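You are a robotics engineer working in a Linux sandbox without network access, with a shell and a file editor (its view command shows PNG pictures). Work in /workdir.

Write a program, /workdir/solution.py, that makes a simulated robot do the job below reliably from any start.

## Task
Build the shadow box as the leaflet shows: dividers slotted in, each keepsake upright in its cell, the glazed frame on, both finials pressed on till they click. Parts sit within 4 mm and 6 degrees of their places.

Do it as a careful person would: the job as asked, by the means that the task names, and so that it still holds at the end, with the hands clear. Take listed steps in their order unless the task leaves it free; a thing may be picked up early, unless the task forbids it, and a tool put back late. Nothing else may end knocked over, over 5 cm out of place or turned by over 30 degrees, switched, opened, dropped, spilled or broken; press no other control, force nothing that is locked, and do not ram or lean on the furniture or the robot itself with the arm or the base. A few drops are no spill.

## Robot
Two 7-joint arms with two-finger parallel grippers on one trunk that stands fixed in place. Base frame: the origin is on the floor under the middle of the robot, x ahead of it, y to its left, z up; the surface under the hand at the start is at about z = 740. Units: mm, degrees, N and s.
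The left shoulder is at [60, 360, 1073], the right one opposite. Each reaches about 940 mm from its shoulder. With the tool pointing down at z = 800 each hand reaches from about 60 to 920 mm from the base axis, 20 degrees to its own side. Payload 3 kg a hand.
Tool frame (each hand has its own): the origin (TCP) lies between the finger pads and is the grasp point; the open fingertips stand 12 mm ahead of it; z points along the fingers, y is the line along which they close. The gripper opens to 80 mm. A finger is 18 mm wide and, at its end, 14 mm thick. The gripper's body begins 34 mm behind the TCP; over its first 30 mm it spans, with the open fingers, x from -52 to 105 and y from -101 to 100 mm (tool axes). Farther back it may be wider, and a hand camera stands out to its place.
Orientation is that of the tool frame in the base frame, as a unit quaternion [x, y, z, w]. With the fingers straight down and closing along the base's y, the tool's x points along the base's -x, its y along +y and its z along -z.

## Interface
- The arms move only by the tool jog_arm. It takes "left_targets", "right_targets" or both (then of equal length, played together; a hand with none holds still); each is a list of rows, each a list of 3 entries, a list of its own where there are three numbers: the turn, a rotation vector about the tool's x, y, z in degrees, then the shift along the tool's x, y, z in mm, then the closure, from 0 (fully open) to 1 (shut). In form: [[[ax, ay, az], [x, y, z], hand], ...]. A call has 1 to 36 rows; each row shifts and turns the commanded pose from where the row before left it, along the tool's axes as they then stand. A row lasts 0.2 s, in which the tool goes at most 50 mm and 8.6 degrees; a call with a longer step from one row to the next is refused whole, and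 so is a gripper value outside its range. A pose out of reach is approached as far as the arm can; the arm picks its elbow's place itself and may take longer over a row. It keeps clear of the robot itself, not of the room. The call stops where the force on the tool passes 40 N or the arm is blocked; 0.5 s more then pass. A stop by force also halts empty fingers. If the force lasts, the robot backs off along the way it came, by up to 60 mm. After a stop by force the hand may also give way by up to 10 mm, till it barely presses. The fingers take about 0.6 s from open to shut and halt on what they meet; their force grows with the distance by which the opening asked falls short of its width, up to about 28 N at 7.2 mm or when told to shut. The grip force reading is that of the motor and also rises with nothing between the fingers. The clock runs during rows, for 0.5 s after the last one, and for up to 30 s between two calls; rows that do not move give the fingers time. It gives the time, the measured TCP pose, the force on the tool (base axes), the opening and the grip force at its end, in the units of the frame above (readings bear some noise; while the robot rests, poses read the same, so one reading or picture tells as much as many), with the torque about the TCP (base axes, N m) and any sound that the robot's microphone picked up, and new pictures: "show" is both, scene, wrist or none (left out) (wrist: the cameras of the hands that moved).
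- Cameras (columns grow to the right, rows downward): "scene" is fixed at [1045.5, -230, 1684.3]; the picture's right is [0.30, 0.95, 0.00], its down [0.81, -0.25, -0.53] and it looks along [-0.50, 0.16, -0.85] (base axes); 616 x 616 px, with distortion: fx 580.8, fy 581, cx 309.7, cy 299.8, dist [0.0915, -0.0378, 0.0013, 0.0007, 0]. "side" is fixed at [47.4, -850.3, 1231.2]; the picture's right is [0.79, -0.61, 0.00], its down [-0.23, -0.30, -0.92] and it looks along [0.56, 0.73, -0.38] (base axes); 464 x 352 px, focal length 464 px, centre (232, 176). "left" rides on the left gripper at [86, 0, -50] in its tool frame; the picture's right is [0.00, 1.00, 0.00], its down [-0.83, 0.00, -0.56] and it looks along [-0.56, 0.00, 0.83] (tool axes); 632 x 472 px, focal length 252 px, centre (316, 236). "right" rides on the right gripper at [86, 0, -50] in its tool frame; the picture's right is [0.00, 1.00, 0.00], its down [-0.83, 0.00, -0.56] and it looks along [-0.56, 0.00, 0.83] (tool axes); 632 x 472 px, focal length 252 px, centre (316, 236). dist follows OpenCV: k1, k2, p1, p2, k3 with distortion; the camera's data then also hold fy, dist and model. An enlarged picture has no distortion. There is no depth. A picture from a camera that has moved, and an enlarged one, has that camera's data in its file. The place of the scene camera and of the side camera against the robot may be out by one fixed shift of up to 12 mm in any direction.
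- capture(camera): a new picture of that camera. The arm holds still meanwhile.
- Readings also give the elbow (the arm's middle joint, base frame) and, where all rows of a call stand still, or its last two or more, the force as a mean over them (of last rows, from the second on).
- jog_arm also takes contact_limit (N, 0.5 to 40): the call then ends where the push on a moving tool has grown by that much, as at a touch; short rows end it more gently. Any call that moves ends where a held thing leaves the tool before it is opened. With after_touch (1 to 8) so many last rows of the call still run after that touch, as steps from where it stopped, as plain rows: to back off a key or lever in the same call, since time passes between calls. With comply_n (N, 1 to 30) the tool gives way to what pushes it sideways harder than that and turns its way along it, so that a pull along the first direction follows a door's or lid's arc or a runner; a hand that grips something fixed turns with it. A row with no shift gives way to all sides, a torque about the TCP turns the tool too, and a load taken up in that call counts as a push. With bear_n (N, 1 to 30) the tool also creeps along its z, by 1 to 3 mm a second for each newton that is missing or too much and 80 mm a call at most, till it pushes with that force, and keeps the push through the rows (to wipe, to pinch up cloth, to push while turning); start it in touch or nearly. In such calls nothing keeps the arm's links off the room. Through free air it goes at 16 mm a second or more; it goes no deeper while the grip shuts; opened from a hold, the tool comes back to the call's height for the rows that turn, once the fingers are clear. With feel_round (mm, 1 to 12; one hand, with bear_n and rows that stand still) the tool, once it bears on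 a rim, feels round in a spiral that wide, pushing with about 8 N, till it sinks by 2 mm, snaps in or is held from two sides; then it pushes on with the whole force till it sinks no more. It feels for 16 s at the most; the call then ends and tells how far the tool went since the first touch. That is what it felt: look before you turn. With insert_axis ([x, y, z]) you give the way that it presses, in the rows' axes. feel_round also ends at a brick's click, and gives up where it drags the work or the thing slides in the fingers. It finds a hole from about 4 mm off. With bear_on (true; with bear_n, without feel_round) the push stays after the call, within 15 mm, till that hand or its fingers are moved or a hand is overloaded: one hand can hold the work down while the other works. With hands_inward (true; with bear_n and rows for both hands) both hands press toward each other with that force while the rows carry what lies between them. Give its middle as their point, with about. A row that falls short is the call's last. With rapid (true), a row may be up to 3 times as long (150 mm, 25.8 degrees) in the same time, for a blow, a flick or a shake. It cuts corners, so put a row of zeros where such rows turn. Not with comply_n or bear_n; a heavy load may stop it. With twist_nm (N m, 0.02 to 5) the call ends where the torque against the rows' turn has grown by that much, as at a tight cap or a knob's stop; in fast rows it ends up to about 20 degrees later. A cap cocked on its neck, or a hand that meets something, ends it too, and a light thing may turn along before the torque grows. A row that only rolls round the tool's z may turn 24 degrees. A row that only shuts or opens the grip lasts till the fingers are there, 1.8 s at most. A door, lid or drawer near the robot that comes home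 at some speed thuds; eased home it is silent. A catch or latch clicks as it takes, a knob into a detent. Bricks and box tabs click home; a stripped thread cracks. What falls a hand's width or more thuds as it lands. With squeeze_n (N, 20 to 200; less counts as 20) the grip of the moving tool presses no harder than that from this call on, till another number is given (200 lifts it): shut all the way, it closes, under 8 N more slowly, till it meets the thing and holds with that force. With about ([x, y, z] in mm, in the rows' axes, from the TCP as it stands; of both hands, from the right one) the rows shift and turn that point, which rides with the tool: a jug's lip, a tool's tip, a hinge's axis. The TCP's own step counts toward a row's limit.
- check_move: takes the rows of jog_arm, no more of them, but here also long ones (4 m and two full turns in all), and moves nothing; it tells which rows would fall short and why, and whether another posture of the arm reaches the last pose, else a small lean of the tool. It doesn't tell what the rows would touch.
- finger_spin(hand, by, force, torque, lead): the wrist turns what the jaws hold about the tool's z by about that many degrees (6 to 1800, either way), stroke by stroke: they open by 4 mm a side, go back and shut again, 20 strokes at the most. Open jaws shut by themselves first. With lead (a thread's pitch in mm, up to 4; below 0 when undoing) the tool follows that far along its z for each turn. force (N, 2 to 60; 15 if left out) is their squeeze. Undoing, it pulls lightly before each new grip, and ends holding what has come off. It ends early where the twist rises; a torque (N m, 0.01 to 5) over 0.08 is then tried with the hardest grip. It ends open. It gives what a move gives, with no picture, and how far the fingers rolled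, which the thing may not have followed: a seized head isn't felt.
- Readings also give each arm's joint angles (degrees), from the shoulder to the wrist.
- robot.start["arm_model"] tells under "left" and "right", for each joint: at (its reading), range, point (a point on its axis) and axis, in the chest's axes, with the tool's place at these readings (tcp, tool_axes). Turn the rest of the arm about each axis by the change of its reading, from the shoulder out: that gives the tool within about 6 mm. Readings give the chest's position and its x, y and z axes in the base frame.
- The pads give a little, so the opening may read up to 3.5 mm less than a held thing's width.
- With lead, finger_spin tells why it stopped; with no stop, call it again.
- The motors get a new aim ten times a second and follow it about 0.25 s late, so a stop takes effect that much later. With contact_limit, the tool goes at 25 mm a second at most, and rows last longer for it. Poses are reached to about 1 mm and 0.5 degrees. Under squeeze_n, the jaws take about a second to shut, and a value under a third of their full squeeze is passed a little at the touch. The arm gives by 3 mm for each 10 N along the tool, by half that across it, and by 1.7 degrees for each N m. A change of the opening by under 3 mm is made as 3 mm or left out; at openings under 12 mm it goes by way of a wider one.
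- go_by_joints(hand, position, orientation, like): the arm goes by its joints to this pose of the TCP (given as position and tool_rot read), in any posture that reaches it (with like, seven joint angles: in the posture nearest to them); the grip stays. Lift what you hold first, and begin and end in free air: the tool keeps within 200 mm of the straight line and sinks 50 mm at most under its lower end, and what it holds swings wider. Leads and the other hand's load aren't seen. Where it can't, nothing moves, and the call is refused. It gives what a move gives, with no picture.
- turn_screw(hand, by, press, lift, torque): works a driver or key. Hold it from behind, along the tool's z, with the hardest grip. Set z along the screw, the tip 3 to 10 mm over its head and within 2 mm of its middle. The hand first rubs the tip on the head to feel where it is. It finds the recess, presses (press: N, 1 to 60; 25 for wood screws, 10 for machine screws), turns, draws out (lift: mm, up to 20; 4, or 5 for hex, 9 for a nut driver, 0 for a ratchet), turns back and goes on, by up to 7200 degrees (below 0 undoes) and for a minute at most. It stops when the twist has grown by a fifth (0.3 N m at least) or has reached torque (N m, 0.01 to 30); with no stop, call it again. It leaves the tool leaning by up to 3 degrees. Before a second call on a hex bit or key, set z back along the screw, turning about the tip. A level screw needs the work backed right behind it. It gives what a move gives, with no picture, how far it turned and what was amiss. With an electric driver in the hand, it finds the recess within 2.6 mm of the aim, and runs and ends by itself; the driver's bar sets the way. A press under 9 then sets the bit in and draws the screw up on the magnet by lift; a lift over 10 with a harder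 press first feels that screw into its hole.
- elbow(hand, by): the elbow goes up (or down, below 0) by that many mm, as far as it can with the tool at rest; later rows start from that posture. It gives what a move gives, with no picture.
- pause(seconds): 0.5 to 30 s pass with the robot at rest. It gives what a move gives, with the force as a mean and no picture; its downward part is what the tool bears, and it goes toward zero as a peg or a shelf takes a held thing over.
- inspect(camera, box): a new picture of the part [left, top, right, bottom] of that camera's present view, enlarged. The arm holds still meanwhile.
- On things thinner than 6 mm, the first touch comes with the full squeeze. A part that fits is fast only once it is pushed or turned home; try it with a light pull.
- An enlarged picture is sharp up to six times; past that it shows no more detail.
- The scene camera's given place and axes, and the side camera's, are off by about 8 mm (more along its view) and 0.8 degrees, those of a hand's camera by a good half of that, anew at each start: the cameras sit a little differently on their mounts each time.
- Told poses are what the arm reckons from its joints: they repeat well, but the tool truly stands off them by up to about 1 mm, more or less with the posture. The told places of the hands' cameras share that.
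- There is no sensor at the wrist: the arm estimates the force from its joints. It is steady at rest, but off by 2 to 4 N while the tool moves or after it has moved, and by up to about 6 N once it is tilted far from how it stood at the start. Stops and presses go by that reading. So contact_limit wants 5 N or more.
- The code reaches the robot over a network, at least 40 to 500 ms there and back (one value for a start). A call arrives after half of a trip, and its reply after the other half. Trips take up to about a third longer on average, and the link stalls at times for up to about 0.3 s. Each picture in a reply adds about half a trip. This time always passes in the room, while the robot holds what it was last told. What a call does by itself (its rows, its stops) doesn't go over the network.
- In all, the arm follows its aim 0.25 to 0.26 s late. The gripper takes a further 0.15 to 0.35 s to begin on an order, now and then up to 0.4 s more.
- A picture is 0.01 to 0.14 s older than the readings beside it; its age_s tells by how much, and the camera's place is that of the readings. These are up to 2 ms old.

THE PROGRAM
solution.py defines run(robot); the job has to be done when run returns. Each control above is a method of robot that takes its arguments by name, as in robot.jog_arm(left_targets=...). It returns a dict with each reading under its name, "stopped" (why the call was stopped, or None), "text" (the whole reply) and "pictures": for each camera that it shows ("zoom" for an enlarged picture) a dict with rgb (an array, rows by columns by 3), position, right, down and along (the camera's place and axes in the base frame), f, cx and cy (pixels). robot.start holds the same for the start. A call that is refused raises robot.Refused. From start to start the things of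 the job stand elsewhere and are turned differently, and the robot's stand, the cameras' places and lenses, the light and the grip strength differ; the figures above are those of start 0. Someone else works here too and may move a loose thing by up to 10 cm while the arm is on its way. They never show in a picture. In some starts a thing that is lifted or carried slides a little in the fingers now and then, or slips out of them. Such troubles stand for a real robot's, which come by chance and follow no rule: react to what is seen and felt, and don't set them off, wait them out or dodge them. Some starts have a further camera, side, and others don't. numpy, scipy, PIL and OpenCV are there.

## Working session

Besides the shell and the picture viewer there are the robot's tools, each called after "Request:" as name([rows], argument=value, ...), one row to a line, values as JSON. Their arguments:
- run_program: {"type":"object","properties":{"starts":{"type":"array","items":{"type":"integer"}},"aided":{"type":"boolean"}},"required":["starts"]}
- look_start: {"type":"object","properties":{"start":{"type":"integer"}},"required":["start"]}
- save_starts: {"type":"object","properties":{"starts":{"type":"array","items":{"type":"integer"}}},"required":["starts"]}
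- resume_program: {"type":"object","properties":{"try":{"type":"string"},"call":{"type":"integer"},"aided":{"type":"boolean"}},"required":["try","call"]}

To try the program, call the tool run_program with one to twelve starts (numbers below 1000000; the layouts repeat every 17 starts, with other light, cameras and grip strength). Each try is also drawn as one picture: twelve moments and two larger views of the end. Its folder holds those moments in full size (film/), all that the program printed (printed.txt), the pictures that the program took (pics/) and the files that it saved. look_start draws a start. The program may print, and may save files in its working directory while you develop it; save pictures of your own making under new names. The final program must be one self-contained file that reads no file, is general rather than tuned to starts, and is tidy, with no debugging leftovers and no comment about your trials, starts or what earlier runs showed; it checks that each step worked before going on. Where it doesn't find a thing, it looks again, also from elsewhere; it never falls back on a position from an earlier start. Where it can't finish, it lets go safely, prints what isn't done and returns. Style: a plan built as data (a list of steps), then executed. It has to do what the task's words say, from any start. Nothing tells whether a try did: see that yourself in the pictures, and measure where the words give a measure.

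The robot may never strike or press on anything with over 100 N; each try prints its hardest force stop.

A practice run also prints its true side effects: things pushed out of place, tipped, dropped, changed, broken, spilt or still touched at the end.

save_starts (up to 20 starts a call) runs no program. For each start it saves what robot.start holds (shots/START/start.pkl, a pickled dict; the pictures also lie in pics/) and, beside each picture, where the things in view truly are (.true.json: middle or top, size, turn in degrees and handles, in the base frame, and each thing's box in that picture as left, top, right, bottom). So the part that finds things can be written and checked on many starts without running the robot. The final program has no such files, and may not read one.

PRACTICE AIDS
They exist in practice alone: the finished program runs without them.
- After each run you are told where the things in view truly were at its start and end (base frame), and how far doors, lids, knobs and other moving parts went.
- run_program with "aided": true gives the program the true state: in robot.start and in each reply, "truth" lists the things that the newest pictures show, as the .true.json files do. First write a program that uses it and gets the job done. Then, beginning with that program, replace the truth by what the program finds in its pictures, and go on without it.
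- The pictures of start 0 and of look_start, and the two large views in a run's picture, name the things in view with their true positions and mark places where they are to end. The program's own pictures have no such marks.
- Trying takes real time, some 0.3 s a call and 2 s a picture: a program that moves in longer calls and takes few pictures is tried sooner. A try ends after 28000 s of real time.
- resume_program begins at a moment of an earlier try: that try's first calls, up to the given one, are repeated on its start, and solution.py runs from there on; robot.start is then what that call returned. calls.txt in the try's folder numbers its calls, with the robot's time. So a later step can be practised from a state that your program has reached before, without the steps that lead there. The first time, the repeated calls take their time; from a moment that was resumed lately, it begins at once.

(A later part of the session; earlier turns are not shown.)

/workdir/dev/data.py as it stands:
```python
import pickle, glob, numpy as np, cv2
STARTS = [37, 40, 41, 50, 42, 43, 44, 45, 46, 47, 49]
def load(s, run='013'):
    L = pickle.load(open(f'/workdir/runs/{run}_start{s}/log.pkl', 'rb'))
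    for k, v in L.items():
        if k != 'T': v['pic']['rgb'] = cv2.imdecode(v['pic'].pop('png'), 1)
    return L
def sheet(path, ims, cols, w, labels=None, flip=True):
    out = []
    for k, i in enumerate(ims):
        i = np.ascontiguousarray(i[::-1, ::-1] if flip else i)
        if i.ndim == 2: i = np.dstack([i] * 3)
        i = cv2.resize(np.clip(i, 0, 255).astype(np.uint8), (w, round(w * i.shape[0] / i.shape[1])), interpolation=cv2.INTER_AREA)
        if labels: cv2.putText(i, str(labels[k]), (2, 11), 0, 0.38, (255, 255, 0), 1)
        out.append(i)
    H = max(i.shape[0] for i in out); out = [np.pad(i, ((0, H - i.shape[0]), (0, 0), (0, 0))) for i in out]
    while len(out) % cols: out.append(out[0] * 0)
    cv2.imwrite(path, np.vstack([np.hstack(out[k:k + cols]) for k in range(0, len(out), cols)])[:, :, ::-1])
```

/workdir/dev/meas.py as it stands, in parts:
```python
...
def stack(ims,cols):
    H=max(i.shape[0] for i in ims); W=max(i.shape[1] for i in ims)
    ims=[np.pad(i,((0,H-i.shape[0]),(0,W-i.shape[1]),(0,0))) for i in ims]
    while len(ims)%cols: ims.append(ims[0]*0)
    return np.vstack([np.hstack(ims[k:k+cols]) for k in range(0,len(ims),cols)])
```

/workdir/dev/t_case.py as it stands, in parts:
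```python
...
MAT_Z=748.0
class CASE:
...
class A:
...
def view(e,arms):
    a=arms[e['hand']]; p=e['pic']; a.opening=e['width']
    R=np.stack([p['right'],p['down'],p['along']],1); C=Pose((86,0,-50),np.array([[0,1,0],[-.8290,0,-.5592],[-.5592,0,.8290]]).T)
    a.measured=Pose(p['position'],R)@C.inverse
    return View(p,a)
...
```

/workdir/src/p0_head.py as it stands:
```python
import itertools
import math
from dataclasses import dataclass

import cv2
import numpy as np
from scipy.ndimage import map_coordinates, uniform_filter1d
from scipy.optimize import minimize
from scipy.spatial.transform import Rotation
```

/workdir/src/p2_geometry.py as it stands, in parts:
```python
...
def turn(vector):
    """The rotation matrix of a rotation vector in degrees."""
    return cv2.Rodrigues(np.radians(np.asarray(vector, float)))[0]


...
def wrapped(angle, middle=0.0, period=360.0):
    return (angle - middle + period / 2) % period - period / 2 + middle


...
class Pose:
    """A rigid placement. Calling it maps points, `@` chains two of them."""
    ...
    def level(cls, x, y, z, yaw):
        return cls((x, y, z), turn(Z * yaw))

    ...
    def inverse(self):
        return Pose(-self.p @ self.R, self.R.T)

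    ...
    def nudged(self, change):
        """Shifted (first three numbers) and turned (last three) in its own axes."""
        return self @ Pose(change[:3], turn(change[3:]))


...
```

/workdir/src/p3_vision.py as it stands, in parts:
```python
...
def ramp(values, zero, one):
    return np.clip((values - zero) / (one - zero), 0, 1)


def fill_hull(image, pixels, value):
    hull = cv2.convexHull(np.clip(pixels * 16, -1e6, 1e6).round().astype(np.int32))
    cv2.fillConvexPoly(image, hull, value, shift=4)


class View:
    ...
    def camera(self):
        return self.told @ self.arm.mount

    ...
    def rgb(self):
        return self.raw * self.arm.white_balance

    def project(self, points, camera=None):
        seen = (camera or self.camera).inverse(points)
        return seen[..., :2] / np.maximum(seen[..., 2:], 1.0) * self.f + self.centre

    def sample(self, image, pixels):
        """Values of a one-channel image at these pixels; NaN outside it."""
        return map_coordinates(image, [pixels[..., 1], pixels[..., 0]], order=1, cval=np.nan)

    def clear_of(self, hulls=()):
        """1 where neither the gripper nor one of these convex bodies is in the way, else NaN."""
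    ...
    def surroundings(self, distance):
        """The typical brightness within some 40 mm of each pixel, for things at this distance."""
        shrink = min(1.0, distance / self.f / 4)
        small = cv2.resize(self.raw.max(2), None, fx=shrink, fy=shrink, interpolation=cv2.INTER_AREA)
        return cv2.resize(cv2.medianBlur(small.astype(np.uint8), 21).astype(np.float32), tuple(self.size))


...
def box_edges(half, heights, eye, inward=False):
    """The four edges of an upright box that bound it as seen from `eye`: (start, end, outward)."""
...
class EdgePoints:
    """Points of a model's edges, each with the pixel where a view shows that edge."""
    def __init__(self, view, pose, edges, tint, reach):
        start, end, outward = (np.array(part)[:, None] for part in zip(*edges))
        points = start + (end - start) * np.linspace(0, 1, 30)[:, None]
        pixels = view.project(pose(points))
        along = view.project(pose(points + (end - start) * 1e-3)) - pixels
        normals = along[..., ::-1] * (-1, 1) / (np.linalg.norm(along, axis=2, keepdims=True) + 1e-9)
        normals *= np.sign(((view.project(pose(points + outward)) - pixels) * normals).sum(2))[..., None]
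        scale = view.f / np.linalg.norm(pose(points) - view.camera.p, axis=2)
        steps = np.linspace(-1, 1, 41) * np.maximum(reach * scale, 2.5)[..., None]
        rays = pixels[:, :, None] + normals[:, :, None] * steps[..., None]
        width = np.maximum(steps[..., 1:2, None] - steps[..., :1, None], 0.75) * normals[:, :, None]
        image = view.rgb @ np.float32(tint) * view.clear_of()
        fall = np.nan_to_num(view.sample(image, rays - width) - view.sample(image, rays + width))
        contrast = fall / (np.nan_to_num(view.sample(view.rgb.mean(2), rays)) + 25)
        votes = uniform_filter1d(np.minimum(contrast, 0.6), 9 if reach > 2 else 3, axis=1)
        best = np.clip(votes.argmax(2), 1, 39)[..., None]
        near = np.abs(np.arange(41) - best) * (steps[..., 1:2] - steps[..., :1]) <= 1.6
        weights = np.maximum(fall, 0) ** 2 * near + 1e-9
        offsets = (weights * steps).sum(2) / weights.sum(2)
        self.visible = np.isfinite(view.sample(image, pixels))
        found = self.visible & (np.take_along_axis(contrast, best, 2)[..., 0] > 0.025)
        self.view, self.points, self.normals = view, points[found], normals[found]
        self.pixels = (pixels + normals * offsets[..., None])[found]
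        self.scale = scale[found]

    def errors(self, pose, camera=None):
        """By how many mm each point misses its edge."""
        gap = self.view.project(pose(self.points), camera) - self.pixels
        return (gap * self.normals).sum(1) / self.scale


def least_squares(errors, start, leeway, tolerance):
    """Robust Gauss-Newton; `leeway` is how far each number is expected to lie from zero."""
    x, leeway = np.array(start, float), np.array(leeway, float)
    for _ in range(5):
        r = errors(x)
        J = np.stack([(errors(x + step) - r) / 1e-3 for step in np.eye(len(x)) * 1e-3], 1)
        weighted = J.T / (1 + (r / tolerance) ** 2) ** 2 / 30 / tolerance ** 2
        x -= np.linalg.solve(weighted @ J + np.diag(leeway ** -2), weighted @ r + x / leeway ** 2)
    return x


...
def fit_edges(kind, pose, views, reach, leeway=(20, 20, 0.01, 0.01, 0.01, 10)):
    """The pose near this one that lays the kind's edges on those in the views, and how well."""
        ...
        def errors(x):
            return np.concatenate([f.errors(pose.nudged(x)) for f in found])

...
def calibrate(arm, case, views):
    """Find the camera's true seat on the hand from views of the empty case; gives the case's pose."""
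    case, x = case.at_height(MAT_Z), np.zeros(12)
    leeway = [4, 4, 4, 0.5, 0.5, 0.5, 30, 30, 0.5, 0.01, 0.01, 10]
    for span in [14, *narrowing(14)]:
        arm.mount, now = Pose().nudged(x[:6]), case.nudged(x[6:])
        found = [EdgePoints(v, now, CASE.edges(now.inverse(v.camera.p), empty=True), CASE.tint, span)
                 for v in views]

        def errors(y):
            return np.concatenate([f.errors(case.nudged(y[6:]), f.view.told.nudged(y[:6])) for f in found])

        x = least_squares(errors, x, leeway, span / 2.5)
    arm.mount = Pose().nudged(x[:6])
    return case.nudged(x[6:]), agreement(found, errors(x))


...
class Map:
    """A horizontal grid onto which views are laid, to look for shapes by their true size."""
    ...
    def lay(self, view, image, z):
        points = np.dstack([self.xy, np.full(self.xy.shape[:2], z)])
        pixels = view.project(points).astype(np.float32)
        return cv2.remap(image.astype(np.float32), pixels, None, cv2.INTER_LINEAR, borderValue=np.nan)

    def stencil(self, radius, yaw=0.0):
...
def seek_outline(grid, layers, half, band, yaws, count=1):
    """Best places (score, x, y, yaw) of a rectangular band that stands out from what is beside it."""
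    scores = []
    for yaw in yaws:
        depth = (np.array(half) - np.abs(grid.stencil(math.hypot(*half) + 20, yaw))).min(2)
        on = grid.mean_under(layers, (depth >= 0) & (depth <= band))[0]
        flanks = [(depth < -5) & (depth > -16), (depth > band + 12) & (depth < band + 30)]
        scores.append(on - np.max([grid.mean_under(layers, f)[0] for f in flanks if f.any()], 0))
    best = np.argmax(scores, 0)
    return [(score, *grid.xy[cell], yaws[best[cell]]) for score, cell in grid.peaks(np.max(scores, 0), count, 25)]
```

View /workdir/view/a.png

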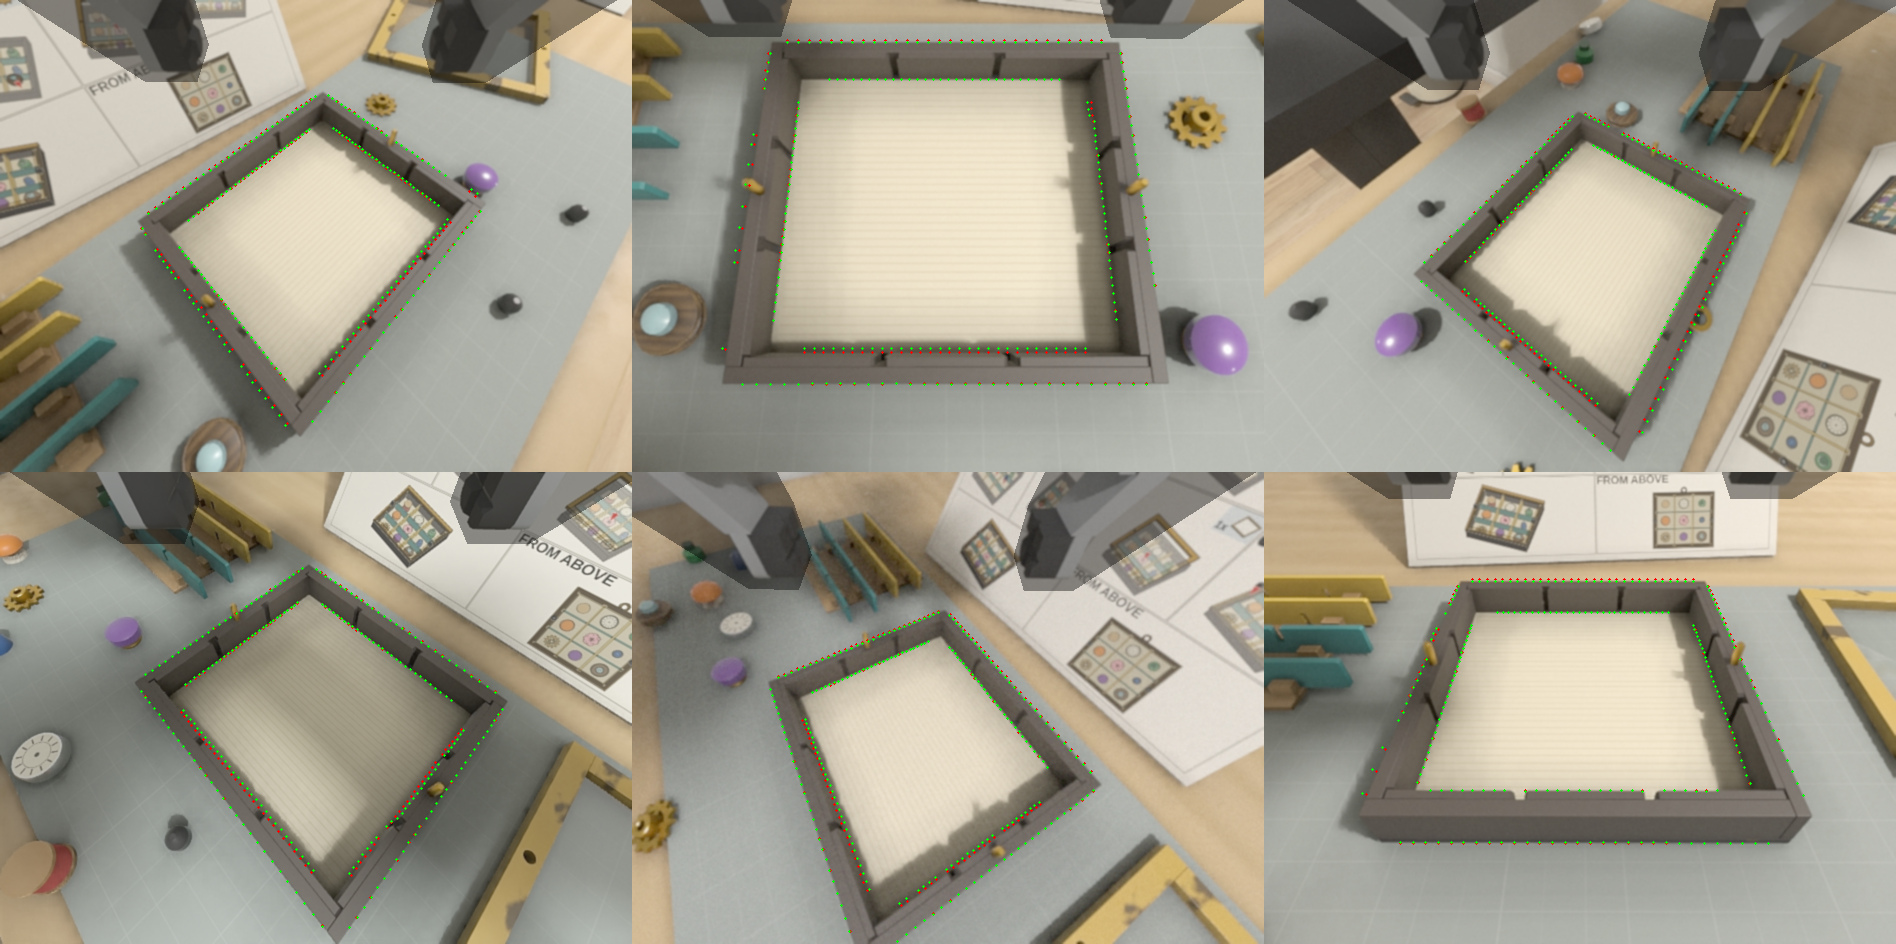

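```bash
cd /workdir && python3 - <<'EOF'
import re
s=open('src/p3_vision.py').read()
old=s[s.index("        image = view.rgb @ np.float32(tint) * view.clear_of()"):s.index("        votes = uniform")]
new='''        image = view.rgb * view.clear_of()[..., None]
        before, after = view.sample(image, rays - width), view.sample(image, rays + width)
        change = np.nan_to_num(before - after)
        fall = change @ tint if reach > 2 else np.linalg.norm(change, axis=3) / 1.7
        contrast = fall / (np.nan_to_num(before + after).mean(3) / 2 + 25)
'''
s=s.replace(old,new)
s=s.replace("self.visible = np.isfinite(view.sample(image, pixels))","self.visible = np.isfinite(view.sample(image, pixels)[..., 0])")
s=s.replace('''        """Values of a one-channel image at these pixels; NaN outside it."""
        return map_coordinates(image, [pixels[..., 1], pixels[..., 0]], order=1, cval=np.nan)
''','''        """The image's values at these pixels; NaN outside it."""
        rows = pixels.reshape(len(pixels), -1, 2).astype(np.float32)
        values = cv2.remap(image.astype(np.float32), rows, None, cv2.INTER_LINEAR, borderValue=(np.nan,) * 4)
        return values.reshape(pixels.shape[:-1] + image.shape[2:])
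''')
s=s.replace('''        pixels = view.project(points).astype(np.float32)
        return cv2.remap(image.astype(np.float32), pixels, None, cv2.INTER_LINEAR, borderValue=np.nan)
''','''        return view.sample(image, view.project(points))
''')
open('src/p3_vision.py','w').write(s)
EOF
sed -i 's/from scipy.ndimage import map_coordinates, uniform_filter1d/from scipy.ndimage import uniform_filter1d/' src/p0_head.py
cat > dev/t_geo.py <<'EOF'
exec(open('dev/t_case.py').read().split("if __name__")[0])
G=np.array([109,97,34,97,85,6,31.0,0])
def mk(g):
    return lambda eye,empty=False: box_edges(g[:2],(g[7],g[2]),eye)+(box_edges(g[3:5],(g[5],g[6]),eye,True) if empty else [])
S={}
for s in STARTS:
    L=load(s); arms={'left':A(),'right':A()}
    tr=[t for t in L['T'].values() if 'case' in t['name']][0]; C=np.array(tr['centre'][:2])-turn(Z*tr['yaw'])[:2,1]*9.5
    for h in arms: S[s,h]=(arms[h],Pose.level(*C,748,tr['yaw']),[view(L[f'cal{k}_{h}'],arms) for k in range(5)])
for it in range(3):
    CASE.edges=mk(G); H=np.zeros((8,8)); b=np.zeros(8); qs=[]; out={}
    for key,(arm,P0,vs) in S.items():
        P,q=calibrate(arm,P0,vs); qs.append(q); out[key]=(arm.mount.p,arm.mount.R,P.p,P.R)
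        if it==2: print(key,P.p-P0.p,round(P.yaw-P0.yaw,2),'q',round(q,2),arm.mount.p,np.degrees(cv2.Rodrigues(arm.mount.R)[0].ravel()),np.array([np.linalg.norm(fit_edges(CASE,P,[v],3)[0].p-P.p) for v in vs]))
        rows=[];rs=[]
        for v in vs:
            eye=P.inverse(v.camera.p)
            for j in range(8):
                f=EdgePoints(v,P,[mk(G)(eye,True)[j]],CASE.tint,1.8)
                if len(f.points)<5: continue
                r=f.errors(P); J=[]
                for k in range(8):
                    d=np.eye(8)[k]*1e-2; sh=np.mean(mk(G+d)(eye,True)[j][:2],0)-np.mean(mk(G)(eye,True)[j][:2],0)
                    J.append((f.errors(P@Pose(sh))-r)/1e-2)
                for k in range(10):
                    d=np.eye(12)[[0,1,2,3,4,5,6,7,8,11][k]]*1e-3
                    J.append((f.errors(P.nudged(d[6:]),v.camera.nudged(d[:6]))-r)/1e-3)
                rows.append(np.stack(J,1)); rs.append(r)
        J=np.vstack(rows); r=np.concatenate(rs); w=1/(1+(r/.6)**2)**2
        N=(J.T*w)@J; g=(J.T*w)@r; N[16,16]+=30*.25/.3**2; g[16]+=30*.25/.3**2*(P.p[2]-748)
        K=N[:8,8:]@np.linalg.inv(N[8:,8:]); H+=N[:8,:8]-K@N[8:,:8]; b+=g[:8]-K@g[8:]
    pri=np.array([0,0,1e5,0,0,0,0,0.]); pri[:2]=0
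    G=G-np.linalg.solve(H+np.diag(pri)+np.eye(8),b); print(G,np.mean(qs),np.sqrt(np.diag(np.linalg.inv(H+np.diag(pri))))*3)
pickle.dump(out,open('dev/cal.pkl','wb'))
EOF
python3 dev/t_geo.py
```

```text
[108.67  96.71  34.    96.76  84.81   6.81  32.69   0.44] 0.6744031277329005 [0.3  0.27 0.01 0.28 0.24 0.23 0.74 0.48]
[108.5   96.56  34.    96.65  84.73   7.1   33.34   0.64] 0.8228778484707927 [0.27 0.24 0.01 0.26 0.22 0.19 0.4  0.45]
(37, 'left') [-0.14 -0.12 -0.2 ] -0.1 q 0.86 [-3.73  2.49 -2.53] [ 0.13 -0.33 -0.17] [0.15 0.2  0.06 0.45 0.44]
(37, 'right') [0.03 1.02 0.15] 0.21 q 0.89 [ 1.48 -1.53  2.62] [-0.18 -0.06 -0.22] [0.58 0.23 0.14 0.12 0.07]
(40, 'left') [ 0.65 -0.84  0.02] -0.35 q 0.9 [ 0.84 -0.09  2.37] [0.11 0.05 0.11] [0.11 0.09 0.22 0.4  0.22]
(40, 'right') [ 0.59  0.   -0.05] -0.06 q 0.91 [-3.45 -4.94 -7.14] [ 0.13 -0.41 -0.39] [0.37 0.22 0.06 0.1  0.35]
(41, 'left') [-0.28  0.72 -0.08] 0.09 q 0.87 [ 0.7  -0.49  5.67] [0.16 0.09 0.13] [0.24 0.1  1.9  0.28 0.19]
(41, 'right') [0.02 0.53 0.09] 0.22 q 0.86 [ -0.05  -1.13 -11.78] [ 0.2  -0.05 -0.27] [0.49 0.34 0.21 0.11 0.13]
(50, 'left') [-0.53  0.69 -0.09] 0.12 q 0.87 [-4.08  1.71 10.13] [ 0.39 -0.33 -0.15] [0.3  0.4  0.07 0.43 0.46]
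(50, 'right') [0.29 0.62 0.14] 0.11 q 0.85 [-1.47 -2.77 -2.29] [-0.43 -0.22 -0.  ] [0.51 0.26 0.12 0.3  0.17]
(42, 'left') [-1.35 -1.21 -0.34] 0.26 q 0.87 [  5.42   3.95 -10.63] [-0.23  0.07 -0.02] [0.08 0.13 0.46 0.54 0.2 ]
(42, 'right') [-0.63 -0.6  -0.06] 0.17 q 0.9 [ 2.44  0.52 -9.24] [-0.33  0.2  -0.24] [0.45 0.26 0.11 0.15 0.03]
(43, 'left') [ 4.74  3.62 -0.06] -0.16 q 0.53 [ 2.56 -1.22  0.97] [0.06 0.31 0.16] [0.15 1.42 0.74 2.85 4.77]
(43, 'right') [ 1.68 -0.07 -0.12] -0.03 q 0.88 [-1.03  0.19  5.04] [-0.1  -0.26  0.07] [0.37 0.1  0.46 0.07 0.05]
(44, 'left') [ 1.12  0.88 -0.01] -0.17 q 0.84 [-1.62  2.4  10.48] [-0.4  -0.02 -0.27] [0.13 0.18 0.1  0.61 0.13]
(44, 'right') [ 1.16  1.54 -0.02] 0.25 q 0.78 [-3.68 -1.84 -5.26] [-0.37 -0.44 -0.22] [0.77 0.32 0.49 0.26 0.15]
(45, 'left') [-1.89 -0.28 -0.06] 0.3 q 0.85 [-2.99 -1.42 -5.59] [-0.1  -0.1  -0.13] [0.31 0.09 0.17 0.44 0.04]
(45, 'right') [-0.36 -0.77 -0.11] -0.24 q 0.9 [ 1.6   0.29 -7.45] [-0.    0.13 -0.08] [0.43 0.06 0.03 0.11 0.13]
(46, 'left') [-0.6   0.01  0.03] 0.07 q 0.9 [ 3.36 -0.96  6.84] [-0.34 -0.22  0.03] [0.06 0.04 0.19 0.45 0.08]
(46, 'right') [-1.09 -0.52 -0.15] 0.11 q 0.91 [-0.73 -1.79 10.15] [ 0.15  0.15 -0.34] [0.46 0.28 0.27 0.13 0.16]
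(47, 'left') [ 0.92 -0.46  0.04] 0.1 q 0.87 [ 8.64  0.36 -1.02] [ 0.12  0.22 -0.13] [0.18 0.19 0.02 0.51 0.38]
(47, 'right') [ 0.21 -0.49  0.18] -0.2 q 0.85 [-0.03 -1.6   3.01] [ 0.05  0.15 -0.28] [0.33 0.3  0.24 0.08 0.11]
(49, 'left') [ 5.21 -0.45 -0.07] -0.16 q 0.32 [ 1.21  0.8  -0.61] [-0.19 -0.05  0.12] [5.05 0.52 2.38 3.84 1.55]
(49, 'right') [-0.89 -0.78  0.08] -0.04 q 0.93 [-2.23  2.28  0.04] [0.15 0.26 0.07] [0.06 0.18 0.09 0.09 0.06]
[108.41  96.49  34.    96.61  84.69   7.17  33.61   0.72] 0.8345974842976518 [0.27 0.24 0.01 0.25 0.22 0.18 0.37 0.45]
```

```bash
cd /workdir && python3 - <<'EOF'
s=open('src/p3_vision.py').read()
s=s.replace("weighted = J.T / (1 + (r / tolerance) ** 2) ** 2 / 30 / tolerance ** 2","weighted = J.T / (1 + (r / tolerance) ** 2) ** 2 / 8")
s=s.replace("leeway = [4, 4, 4, 0.5","leeway = [4, 4, 8, 0.5")
s=s.replace("weights = np.maximum(fall, 0) ** 2 * near + 1e-9","weights = (np.maximum(fall, 0) * light) ** 2 * near + 1e-9")
s=s.replace("        contrast = fall / (np.nan_to_num(before + after).mean(3) / 2 + 25)\n","        light = np.nan_to_num(before + after).mean(3) / 2\n        contrast = fall / (light + 25)\n")
s=s.replace("count, 25)]","count, 3 * min(half) ** 0.5 + 14)]")
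open('src/p3_vision.py','w').write(s)
EOF
python3 dev/t_geo.py; cat > dev/t_v.py <<'EOF'
exec(open('dev/t_case.py').read().split("if __name__")[0])
ims=[]
for s in [50,43,47,49,40,37]:
    L=load(s); arms={'left':A(),'right':A()}
    sv=[view(L[k],arms) for k in L if k.startswith('sv')]; grid=Map((200,-650),(900,650),3)
    layers=[grid.lay(v,ramp(v.rgb.max(2)/np.median(v.rgb.max(2)),0.75,0.45)*v.clear_of(),MAT_Z+25) for v in sv]
    ims.append(np.nan_to_num(np.nanmean(layers,0),nan=.3)*255)
    ims.append(np.nan_to_num(np.nanmean([grid.lay(v,v.rgb*v.clear_of()[...,None],MAT_Z) for v in sv],0)))
sheet('view/a.png',ims,4,434)
EOF
python3 dev/t_v.py 2>/dev/null
```

```text
[108.73  96.77  34.    96.79  84.84   6.52  33.04   0.34] 0.8021013603561421 [0.27 0.25 0.01 0.26 0.22 0.2  0.96 0.46]
[108.62  96.68  34.    96.73  84.8    6.66  33.62   0.47] 0.8646946349645938 [0.26 0.23 0.01 0.24 0.21 0.18 0.38 0.44]
(37, 'left') [-0.17 -0.13 -0.16] -0.13 q 0.83 [-3.82  2.55 -2.71] [ 0.15 -0.32 -0.15] [0.11 0.23 0.11 0.47 0.46]
(37, 'right') [0.   0.98 0.14] 0.19 q 0.88 [ 1.39 -1.44  2.52] [-0.16 -0.05 -0.19] [0.63 0.24 0.14 0.08 0.04]
(40, 'left') [ 0.63 -0.84  0.01] -0.36 q 0.89 [ 0.83 -0.1   2.26] [0.12 0.04 0.13] [0.13 0.06 0.19 0.49 0.29]
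(40, 'right') [ 0.57 -0.02  0.  ] -0.08 q 0.9 [-3.38 -4.88 -7.29] [ 0.14 -0.43 -0.38] [0.37 0.25 0.09 0.12 0.38]
(41, 'left') [-0.28  0.71 -0.12] 0.1 q 0.87 [ 0.68 -0.4   5.58] [0.19 0.1  0.13] [0.21 0.1  1.89 0.3  0.29]
(41, 'right') [-0.    0.49  0.19] 0.17 q 0.87 [ -0.02  -0.96 -12.04] [ 0.23 -0.07 -0.23] [0.52 0.3  0.14 0.1  0.13]
(50, 'left') [-0.53  0.67 -0.15] 0.11 q 0.86 [-4.24  1.71 10.1 ] [ 0.4  -0.3  -0.13] [0.29 0.41 0.05 0.47 0.17]
(50, 'right') [0.3  0.62 0.14] 0.1 q 0.86 [-1.53 -2.63 -2.38] [-0.4  -0.21  0.01] [0.06 0.25 0.12 0.3  0.11]
(42, 'left') [-1.38 -1.21 -0.25] 0.27 q 0.87 [  5.33   4.04 -10.93] [-0.21  0.1  -0.02] [0.05 0.17 0.42 0.55 0.26]
(42, 'right') [-0.67 -0.61 -0.  ] 0.15 q 0.87 [ 2.44  0.52 -9.43] [-0.33  0.2  -0.21] [0.48 0.23 0.07 0.12 0.07]
(43, 'left') [1.66 0.14 0.  ] -0.17 q 0.85 [ 2.42 -1.9   9.17] [0.19 0.3  0.17] [0.27 0.06 0.09 0.29 0.63]
(43, 'right') [ 1.68 -0.1  -0.13] -0.02 q 0.89 [-0.99  0.26  4.96] [-0.08 -0.27  0.06] [0.38 0.1  0.47 0.03 0.08]
(44, 'left') [ 1.17  0.96 -0.07] -0.19 q 0.86 [-1.42  2.45 10.48] [-0.39 -0.05 -0.27] [0.18 0.2  0.06 0.41 0.02]
(44, 'right') [1.08 1.51 0.02] 0.23 q 0.81 [-3.67 -1.92 -5.48] [-0.38 -0.44 -0.2 ] [0.32 0.3  0.45 0.23 0.2 ]
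(45, 'left') [-1.9  -0.24 -0.03] 0.31 q 0.85 [-2.97 -1.42 -5.75] [-0.1  -0.1  -0.13] [0.29 0.11 0.17 0.27 0.09]
(45, 'right') [-0.4  -0.8  -0.05] -0.27 q 0.9 [ 1.64  0.37 -7.63] [ 0.02  0.11 -0.06] [0.47 0.02 0.05 0.1  0.13]
(46, 'left') [-0.61  0.02  0.01] 0.08 q 0.88 [ 3.3  -0.8   6.77] [-0.3  -0.21  0.04] [0.04 0.06 0.17 0.53 0.12]
(46, 'right') [-1.12 -0.55 -0.18] 0.07 q 0.89 [-0.68 -1.72 10.11] [ 0.18  0.13 -0.31] [0.5  0.28 0.24 0.08 0.13]
(47, 'left') [ 0.89 -0.47  0.05] 0.08 q 0.86 [ 8.56  0.45 -1.17] [ 0.14  0.23 -0.11] [0.21 0.14 0.02 0.51 0.51]
(47, 'right') [ 0.19 -0.49  0.16] -0.23 q 0.86 [ 0.03 -1.57  2.99] [ 0.07  0.13 -0.25] [0.42 0.31 0.26 0.06 0.16]
(49, 'left') [-1.19 -0.36 -0.13] -0.03 q 0.9 [  5.77  -0.54 -16.57] [ 0.2   0.04 -0.18] [0.26 0.11 0.15 0.46 0.23]
(49, 'right') [-0.87 -0.79  0.07] -0.05 q 0.93 [-2.16  2.3  -0.04] [0.16 0.25 0.07] [0.11 0.19 0.08 0.11 0.05]
[108.57  96.65  34.    96.71  84.79   6.69  33.82   0.49] 0.8719613896884488 [0.25 0.23 0.01 0.24 0.21 0.18 0.35 0.43]
```

View /workdir/view/a.png

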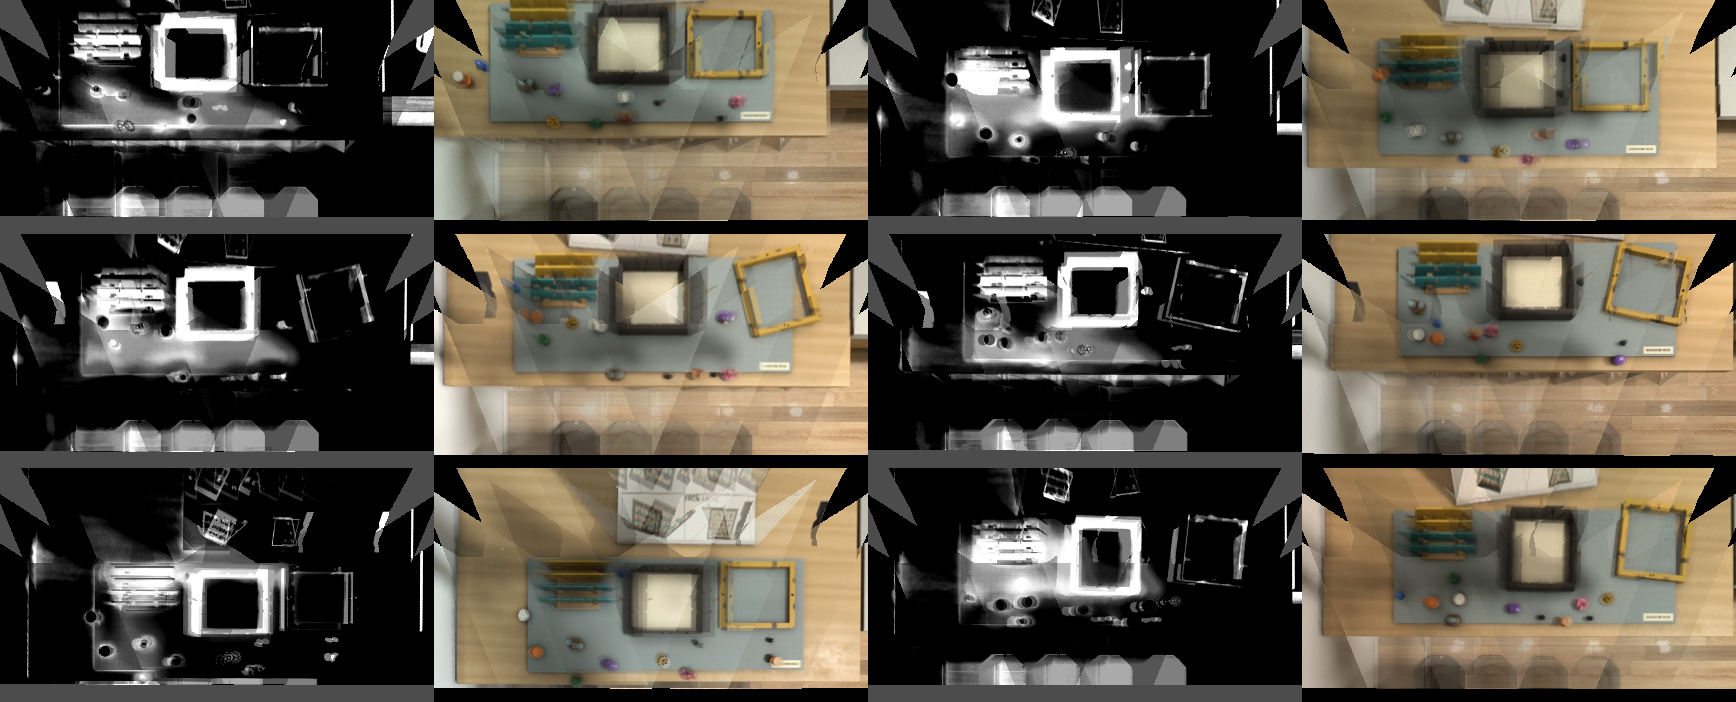

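```bash
cd /workdir && cat > dev/t_v.py <<'EOF'
exec(open('dev/t_case.py').read().split("if __name__")[0])
cal=pickle.load(open('dev/cal.pkl','rb'))
def lines(e): return box_edges(e,(0,0),np.zeros(3))
ims=[]
for s in STARTS:
    L=load(s); arms={'left':A(),'right':A()}
    for h in arms: arms[h].mount=Pose(*cal[s,h][:2])
    P=Pose(*cal[s,'left'][2:])
    sv=[view(L[k],arms) for k in L if k.startswith('sv')]; grid=Map((200,-700),(1000,750),2)
    M=np.nan_to_num(np.nanmean([grid.lay(v,v.rgb*v.clear_of()[...,None],746) for v in sv],0))
    grey=(M[...,0]-M[...,2])/(M.max(2)+10)<0.2
    cx=int((P.p[0]-200)/2); cy=int((P.p[1]+700)/2)
    rows=np.where(grey[cx-80:cx-60].mean(0)>.5)[0]; rows=rows[(rows>cy-260)&(rows<cy+280)]
    cols=np.where(grey[:,cy-140:cy-80].mean(1)>.6)[0]; cols=cols[(cols>cx-125)&(cols<cx+70)]
    print(s,'case',P.p[:2].round(),'mat y',rows.min()*2-700,rows.max()*2-700,'x',cols.min()*2+200,cols.max()*2+200)
    v=view(L['leaf'],arms); g2=Map((P.p[0]+60,P.p[1]-300),(P.p[0]+260,P.p[1]+300),1)
    im=np.ascontiguousarray(np.nan_to_num(g2.lay(v,v.rgb,742)))
    for d in (120,150,180): im[d-60,::3]=(255,0,0)
    ims.append(im)
sheet('view/a.png',ims,3,600,STARTS)
EOF
python3 dev/t_v.py 2>/dev/null
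```

```text
37 case [639. -71.] mat y -470 370 x 436 776
40 case [491. -51.] mat y -472 370 x 286 626
41 case [590.   1.] mat y -420 420 x 386 716
50 case [740.  51.] mat y -368 472 x 538 846
42 case [639. -51.] mat y -470 370 x 438 774
43 case [641.   0.] mat y -420 420 x 438 746
44 case [541.   1.] mat y -418 430 x 336 674
45 case [539. -50.] mat y -472 368 x 336 676
46 case [490.   0.] mat y -422 420 x 240 624
47 case [690.  -0.] mat y -420 420 x 488 824
49 case [739. -50.] mat y -472 368 x 536 876
```

View /workdir/view/a.png

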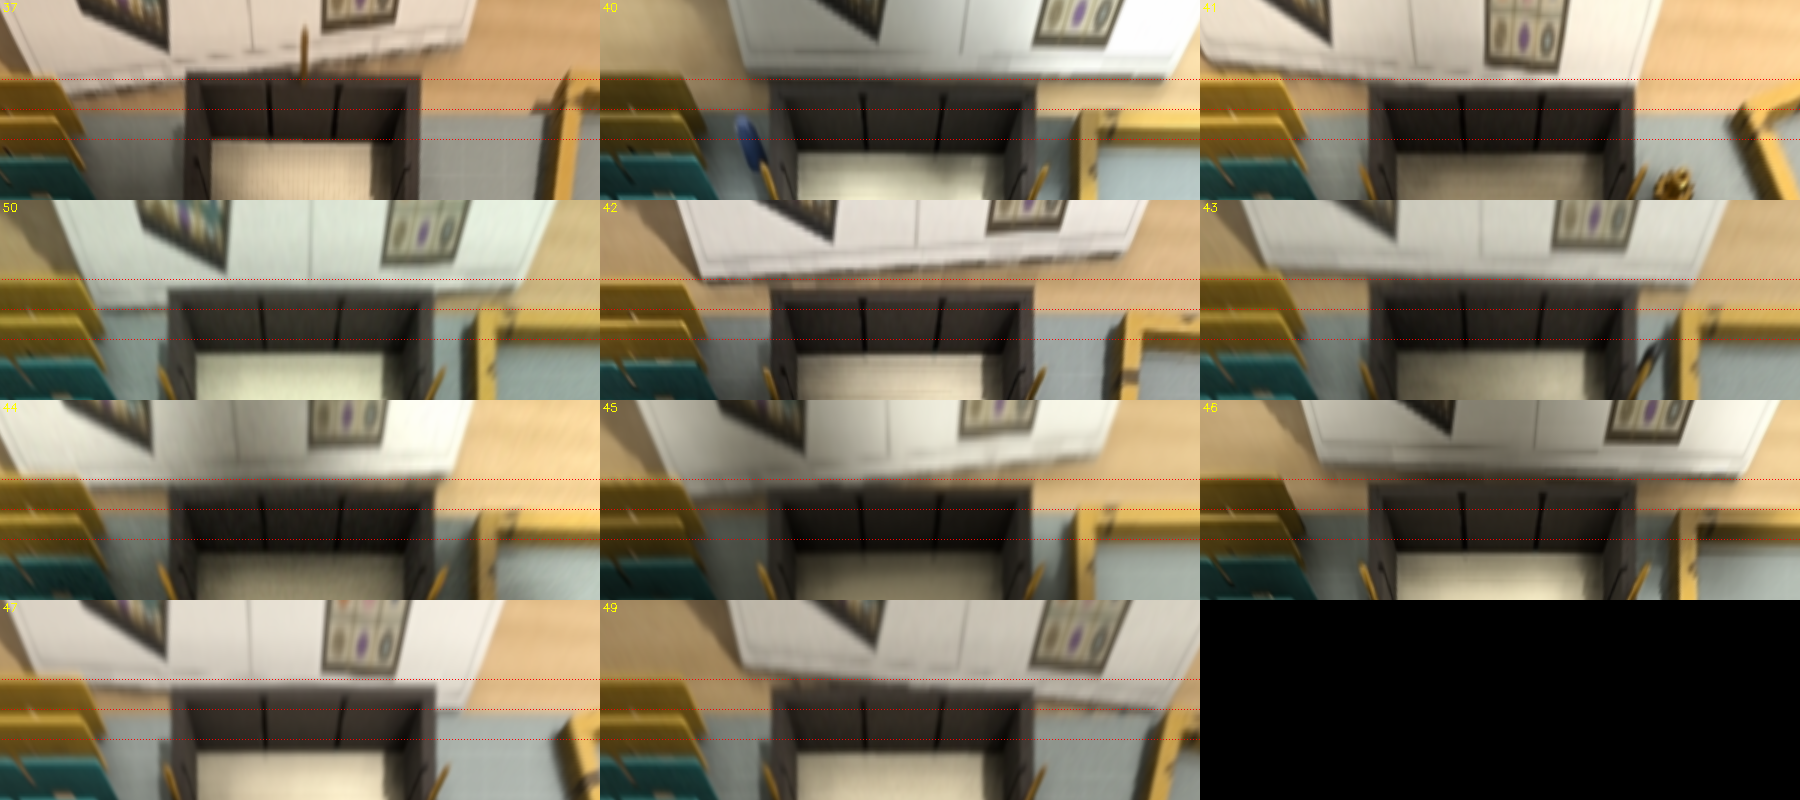

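```bash
cd /workdir && cat > dev/t_col.py <<'EOF'
exec(open('dev/t_case.py').read().split("if __name__")[0])
cal=pickle.load(open('dev/cal.pkl','rb'))
M={'bottle':[('green',[(13.5,0),(13.5,13),(7,17)]),('green2',[(7,17),(7,25)])],
'face':[('silver',[(18,0),(18,9.5),(17,11)]),('white',[(16.3,11),(16.3,11.1)])],
'reel':[('tan',[(14,0),(14,3.5)]),('red',[(12.5,3.5),(12.5,21.5)]),('tan',[(14,21.5),(14,25)])],
'thimble':[('blue',[(10.5,0),(9,18),(5,22)])],
'rose':[('leaf',[(13,0),(13,3)]),('pink',[(13,3),(16.5,9),(16.5,14),(10,17.5)])],
'toadstool':[('stem',[(12.5,0),(11.5,3)]),('stem',[(7,3),(7,11)]),('orange',[(7,11),(16.5,12),(16.5,18),(12,23),(6,26)])],
'nest':[('brown',[(15,0),(19,5),(19,13)]),('egg',[(8,13),(8,19),(4,24)])],
'knob':[('foot',[(11,0),(11,2),(6,3)]),('foot',[(6,3),(6,9)]),('purple',[(6,9),(15,10),(15,17),(8,22),(4,23)])],
'cog':[('teeth',[(18.5,0),(18.5,4)]),('gold',[(7.5,4),(7.5,12)])],
'finial':[('black',[(7.5,0),(7.5,8),(7,12),(2,17)])]}
a=np.linspace(0,2*np.pi,32,endpoint=False)
def rings(pr): return np.vstack([np.c_[r*np.cos(a),r*np.sin(a),z+0*a] for r,z in pr])
def hsv(v,dist):
    rgb=v.rgb; H=cv2.cvtColor(rgb,cv2.COLOR_RGB2HSV)
    return np.dstack([H[...,0],(rgb.max(2)-rgb.min(2))/(rgb.max(2)+8),np.log2((rgb.max(2)+4)/(v.surroundings(dist)+4))])
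S={}; WB={}
for s in STARTS:
    L=load(s); arms={'left':A(),'right':A()}
    tr=[t for t in L['T'].values() if 'case' in t['name']][0]; C=np.array(tr['centre'][:2])-turn(Z*tr['yaw'])[:2,1]*9.5
    for h in arms:
        arms[h].mount=Pose(*cal[s,h][:2]); P=Pose(*cal[s,h][2:])
        g=Map((-160,-160),(160,160),4); pts=np.dstack([g.xy,0*g.xy[...,0]]); ring=(np.abs(g.xy)-(109,97)).max(2)>15
        c=np.vstack([(lambda v:v.sample(v.raw,v.project(P(pts)))[ring])(view(L[f'cal{k}_{h}'],arms)) for k in range(5)])
        c=np.nanmedian(c/c.mean(1,keepdims=True),0); arms[h].white_balance=(1/c).astype(np.float32); WB[s,h]=arms[h].white_balance
    off=np.r_[P.p[:2]-C,0]
    for k,t in L['T'].items():
        n=k.rstrip('0123456789')
        if n not in M or t['tilt']>2: continue
        base=np.array([*t['centre'][:2],t['foot_top_z'][0]])+off
        for j in ('_0','_1','_2','sv'):
          for e in ([L[k+j]] if j!='sv' else [L[q] for q in L if q.startswith('sv')]):
            v=view(e,arms); im=np.zeros(v.raw.shape[:2],np.uint8)
            for i,(p,pr) in enumerate(M[n]): fill_hull(im,v.project(rings(pr)+base),i+1)
            F=hsv(v,np.linalg.norm(v.camera.p-base)); ok=np.isfinite(v.clear_of())
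            for i,(p,pr) in enumerate(M[n]):
                m=cv2.erode((im==i+1).astype(np.uint8),np.ones((13,13) if j!='sv' else (3,3)))>0; m&=ok
                if m.sum()>15: S.setdefault((p,j=='sv'),[]).append(F[m][np.random.randint(0,m.sum(),200)])
            if j!='sv' and n=='thimble':
                m=cv2.dilate(im,np.ones((41,41)))==0; S.setdefault(('bg748' if base[2]>745 else 'bg740',False),[]).append(F[m][np.random.randint(0,m.sum(),200)])
pickle.dump(WB,open('dev/wb.pkl','wb')); print(np.array([WB[s,h] for s in STARTS[:5] for h in arms]).T)
for (p,sv),x in sorted(S.items()):
    x=np.vstack(x); h0=np.degrees(np.angle(np.exp(1j*np.radians(x[:,0])).mean())); x[:,0]=wrapped(x[:,0],h0)
    q=np.percentile(x,[4,16,50,84,96],axis=0)
    print(f'{p:8s}','sv' if sv else '  ','H',q[:,0].round(),'S',q[:,1],'L',q[:,2])
EOF
python3 dev/t_col.py
```

```text
[[0.94 1.02 1.05 1.01 0.97 0.99 1.05 1.02 1.   0.99]
 [0.98 0.96 0.96 0.97 0.97 0.97 0.95 0.96 0.97 0.97]
 [1.1  1.03 1.   1.02 1.07 1.05 1.01 1.02 1.03 1.05]]
bg740       H [-126.   28.   30.  196.  215.] S [0.01 0.02 0.36 0.4  0.41] L [-0.84 -0.13 -0.    0.13  0.24]
bg748       H [-331. -313. -160. -142. -131.] S [0.01 0.01 0.03 0.06 0.39] L [-0.73 -0.16 -0.02  0.05  0.18]
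black       H [-149.  -66.  -19.   26.   86.] S [0.01 0.02 0.05 0.1  0.31] L [-2.33 -2.03 -1.6  -1.13 -0.73]
black    sv H [-140.  -70.   13.   41.  137.] S [0.01 0.02 0.05 0.18 0.32] L [-2.45 -2.11 -1.56 -0.86  0.02]
blue        H [-140. -139. -137. -133. -122.] S [0.23 0.37 0.54 0.63 0.66] L [-0.73 -0.41  0.14  0.43  0.68]
blue     sv H [-140. -138. -136. -133. -110.] S [0.18 0.32 0.49 0.57 0.6 ] L [-0.78 -0.42  0.01  0.31  0.52]
brown       H [15. 21. 25. 27. 30.] S [0.18 0.27 0.36 0.42 0.45] L [-1.19 -0.72 -0.33 -0.02  0.26]
brown    sv H [20. 23. 25. 28. 30.] S [0.17 0.26 0.34 0.4  0.43] L [-0.9  -0.67 -0.45 -0.22 -0.06]
egg         H [-171. -166. -162. -158. -153.] S [0.15 0.18 0.22 0.24 0.25] L [-0.35  0.33  0.75  1.07  1.36]
egg      sv H [-179. -168. -164. -160. -158.] S [0.09 0.15 0.19 0.21 0.23] L [-0.21  0.28  0.68  0.91  1.07]
foot        H [34. 36. 39. 42. 45.] S [0.36 0.61 0.68 0.71 0.73] L [-1.18 -0.99 -0.34  0.23  0.97]
foot     sv H [ 1. 18. 32. 37. 39.] S [0.16 0.24 0.54 0.6  0.66] L [-2.74 -2.43 -0.91 -0.32 -0.12]
gold        H [34. 35. 38. 39. 43.] S [0.14 0.69 0.71 0.78 0.88] L [-3.54 -1.21 -0.13  0.28  0.73]
gold     sv H [29. 35. 37. 38. 41.] S [0.37 0.58 0.66 0.78 0.84] L [-1.56 -0.82 -0.12  0.42  0.75]
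green       H [127. 132. 135. 136. 139.] S [0.19 0.32 0.45 0.51 0.53] L [-1.2  -0.9  -0.28  0.07  0.33]
green    sv H [121. 127. 132. 135. 138.] S [0.18 0.27 0.37 0.48 0.52] L [-1.38 -0.96 -0.45 -0.21 -0.09]
green2      H [131. 133. 135. 138. 140.] S [0.29 0.31 0.36 0.39 0.48] L [-1.57 -0.88 -0.66 -0.39 -0.13]
green2   sv H [112. 123. 130. 136. 141.] S [0.12 0.18 0.25 0.38 0.48] L [-1.26 -0.93 -0.64 -0.46 -0.21]
orange      H [18. 20. 22. 23. 23.] S [0.57 0.68 0.74 0.77 0.8 ] L [0.07 0.44 0.75 0.95 1.13]
orange   sv H [18. 20. 21. 22. 23.] S [0.5  0.63 0.71 0.75 0.77] L [0.16 0.39 0.64 0.8  0.87]
pink        H [-21. -17. -14. -10.  12.] S [0.29 0.36 0.43 0.55 0.63] L [-0.64 -0.14  0.47  0.79  1.13]
pink     sv H [-20. -17. -14.  -8.   2.] S [0.31 0.37 0.41 0.47 0.51] L [-0.89 -0.23  0.22  0.52  0.68]
purple      H [-92. -90. -88. -87. -86.] S [0.25 0.37 0.48 0.53 0.55] L [-0.45 -0.11  0.19  0.53  0.76]
purple   sv H [-92. -90. -88. -87. -79.] S [0.21 0.34 0.45 0.5  0.52] L [-0.68 -0.19  0.09  0.29  0.51]
red         H [0. 1. 1. 3. 4.] S [0.63 0.63 0.65 0.66 0.68] L [-0.97 -0.82 -0.05  0.3   0.42]
red      sv H [ 1.  2.  4.  7. 10.] S [0.58 0.62 0.64 0.67 0.69] L [-1.43 -1.18 -0.28  0.09  0.17]
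silver      H [-283. -176. -147.   -1.   29.] S [0.01 0.02 0.03 0.06 0.23] L [-0.77 -0.54 -0.42 -0.21  0.05]
silver   sv H [-122.   -7.   37.  142.  208.] S [0.01 0.01 0.03 0.06 0.11] L [-1.03 -0.81 -0.62 -0.38  0.  ]
stem        H [19. 23. 27. 29. 32.] S [0.1  0.12 0.14 0.17 0.21] L [-0.45 -0.26  0.35  0.56  0.67]
stem     sv H [10. 19. 25. 29. 32.] S [0.06 0.1  0.15 0.21 0.26] L [-0.67 -0.36  0.03  0.31  0.48]
tan         H [24. 26. 28. 29. 30.] S [0.36 0.43 0.46 0.5  0.53] L [-1.01 -0.28  0.16  0.53  0.81]
tan      sv H [17. 23. 27. 29. 30.] S [0.24 0.31 0.45 0.49 0.53] L [-1.29 -0.09  0.33  0.57  0.78]
teeth       H [-5. 36. 38. 41. 99.] S [0.02 0.13 0.7  0.73 0.76] L [-2.31 -0.89 -0.12  0.21  0.65]
teeth    sv H [ 8. 32. 36. 38. 41.] S [0.09 0.27 0.55 0.66 0.71] L [-0.8  -0.48 -0.13  0.36  0.58]
white       H [ 2.  7. 14. 21. 25.] S [0.06 0.07 0.08 0.11 0.13] L [-0.77  0.75  0.84  1.02  1.16]
white    sv H [-58.  11.  19.  25.  28.] S [0.05 0.08 0.1  0.12 0.15] L [0.5  0.67 0.82 0.97 1.17]
```

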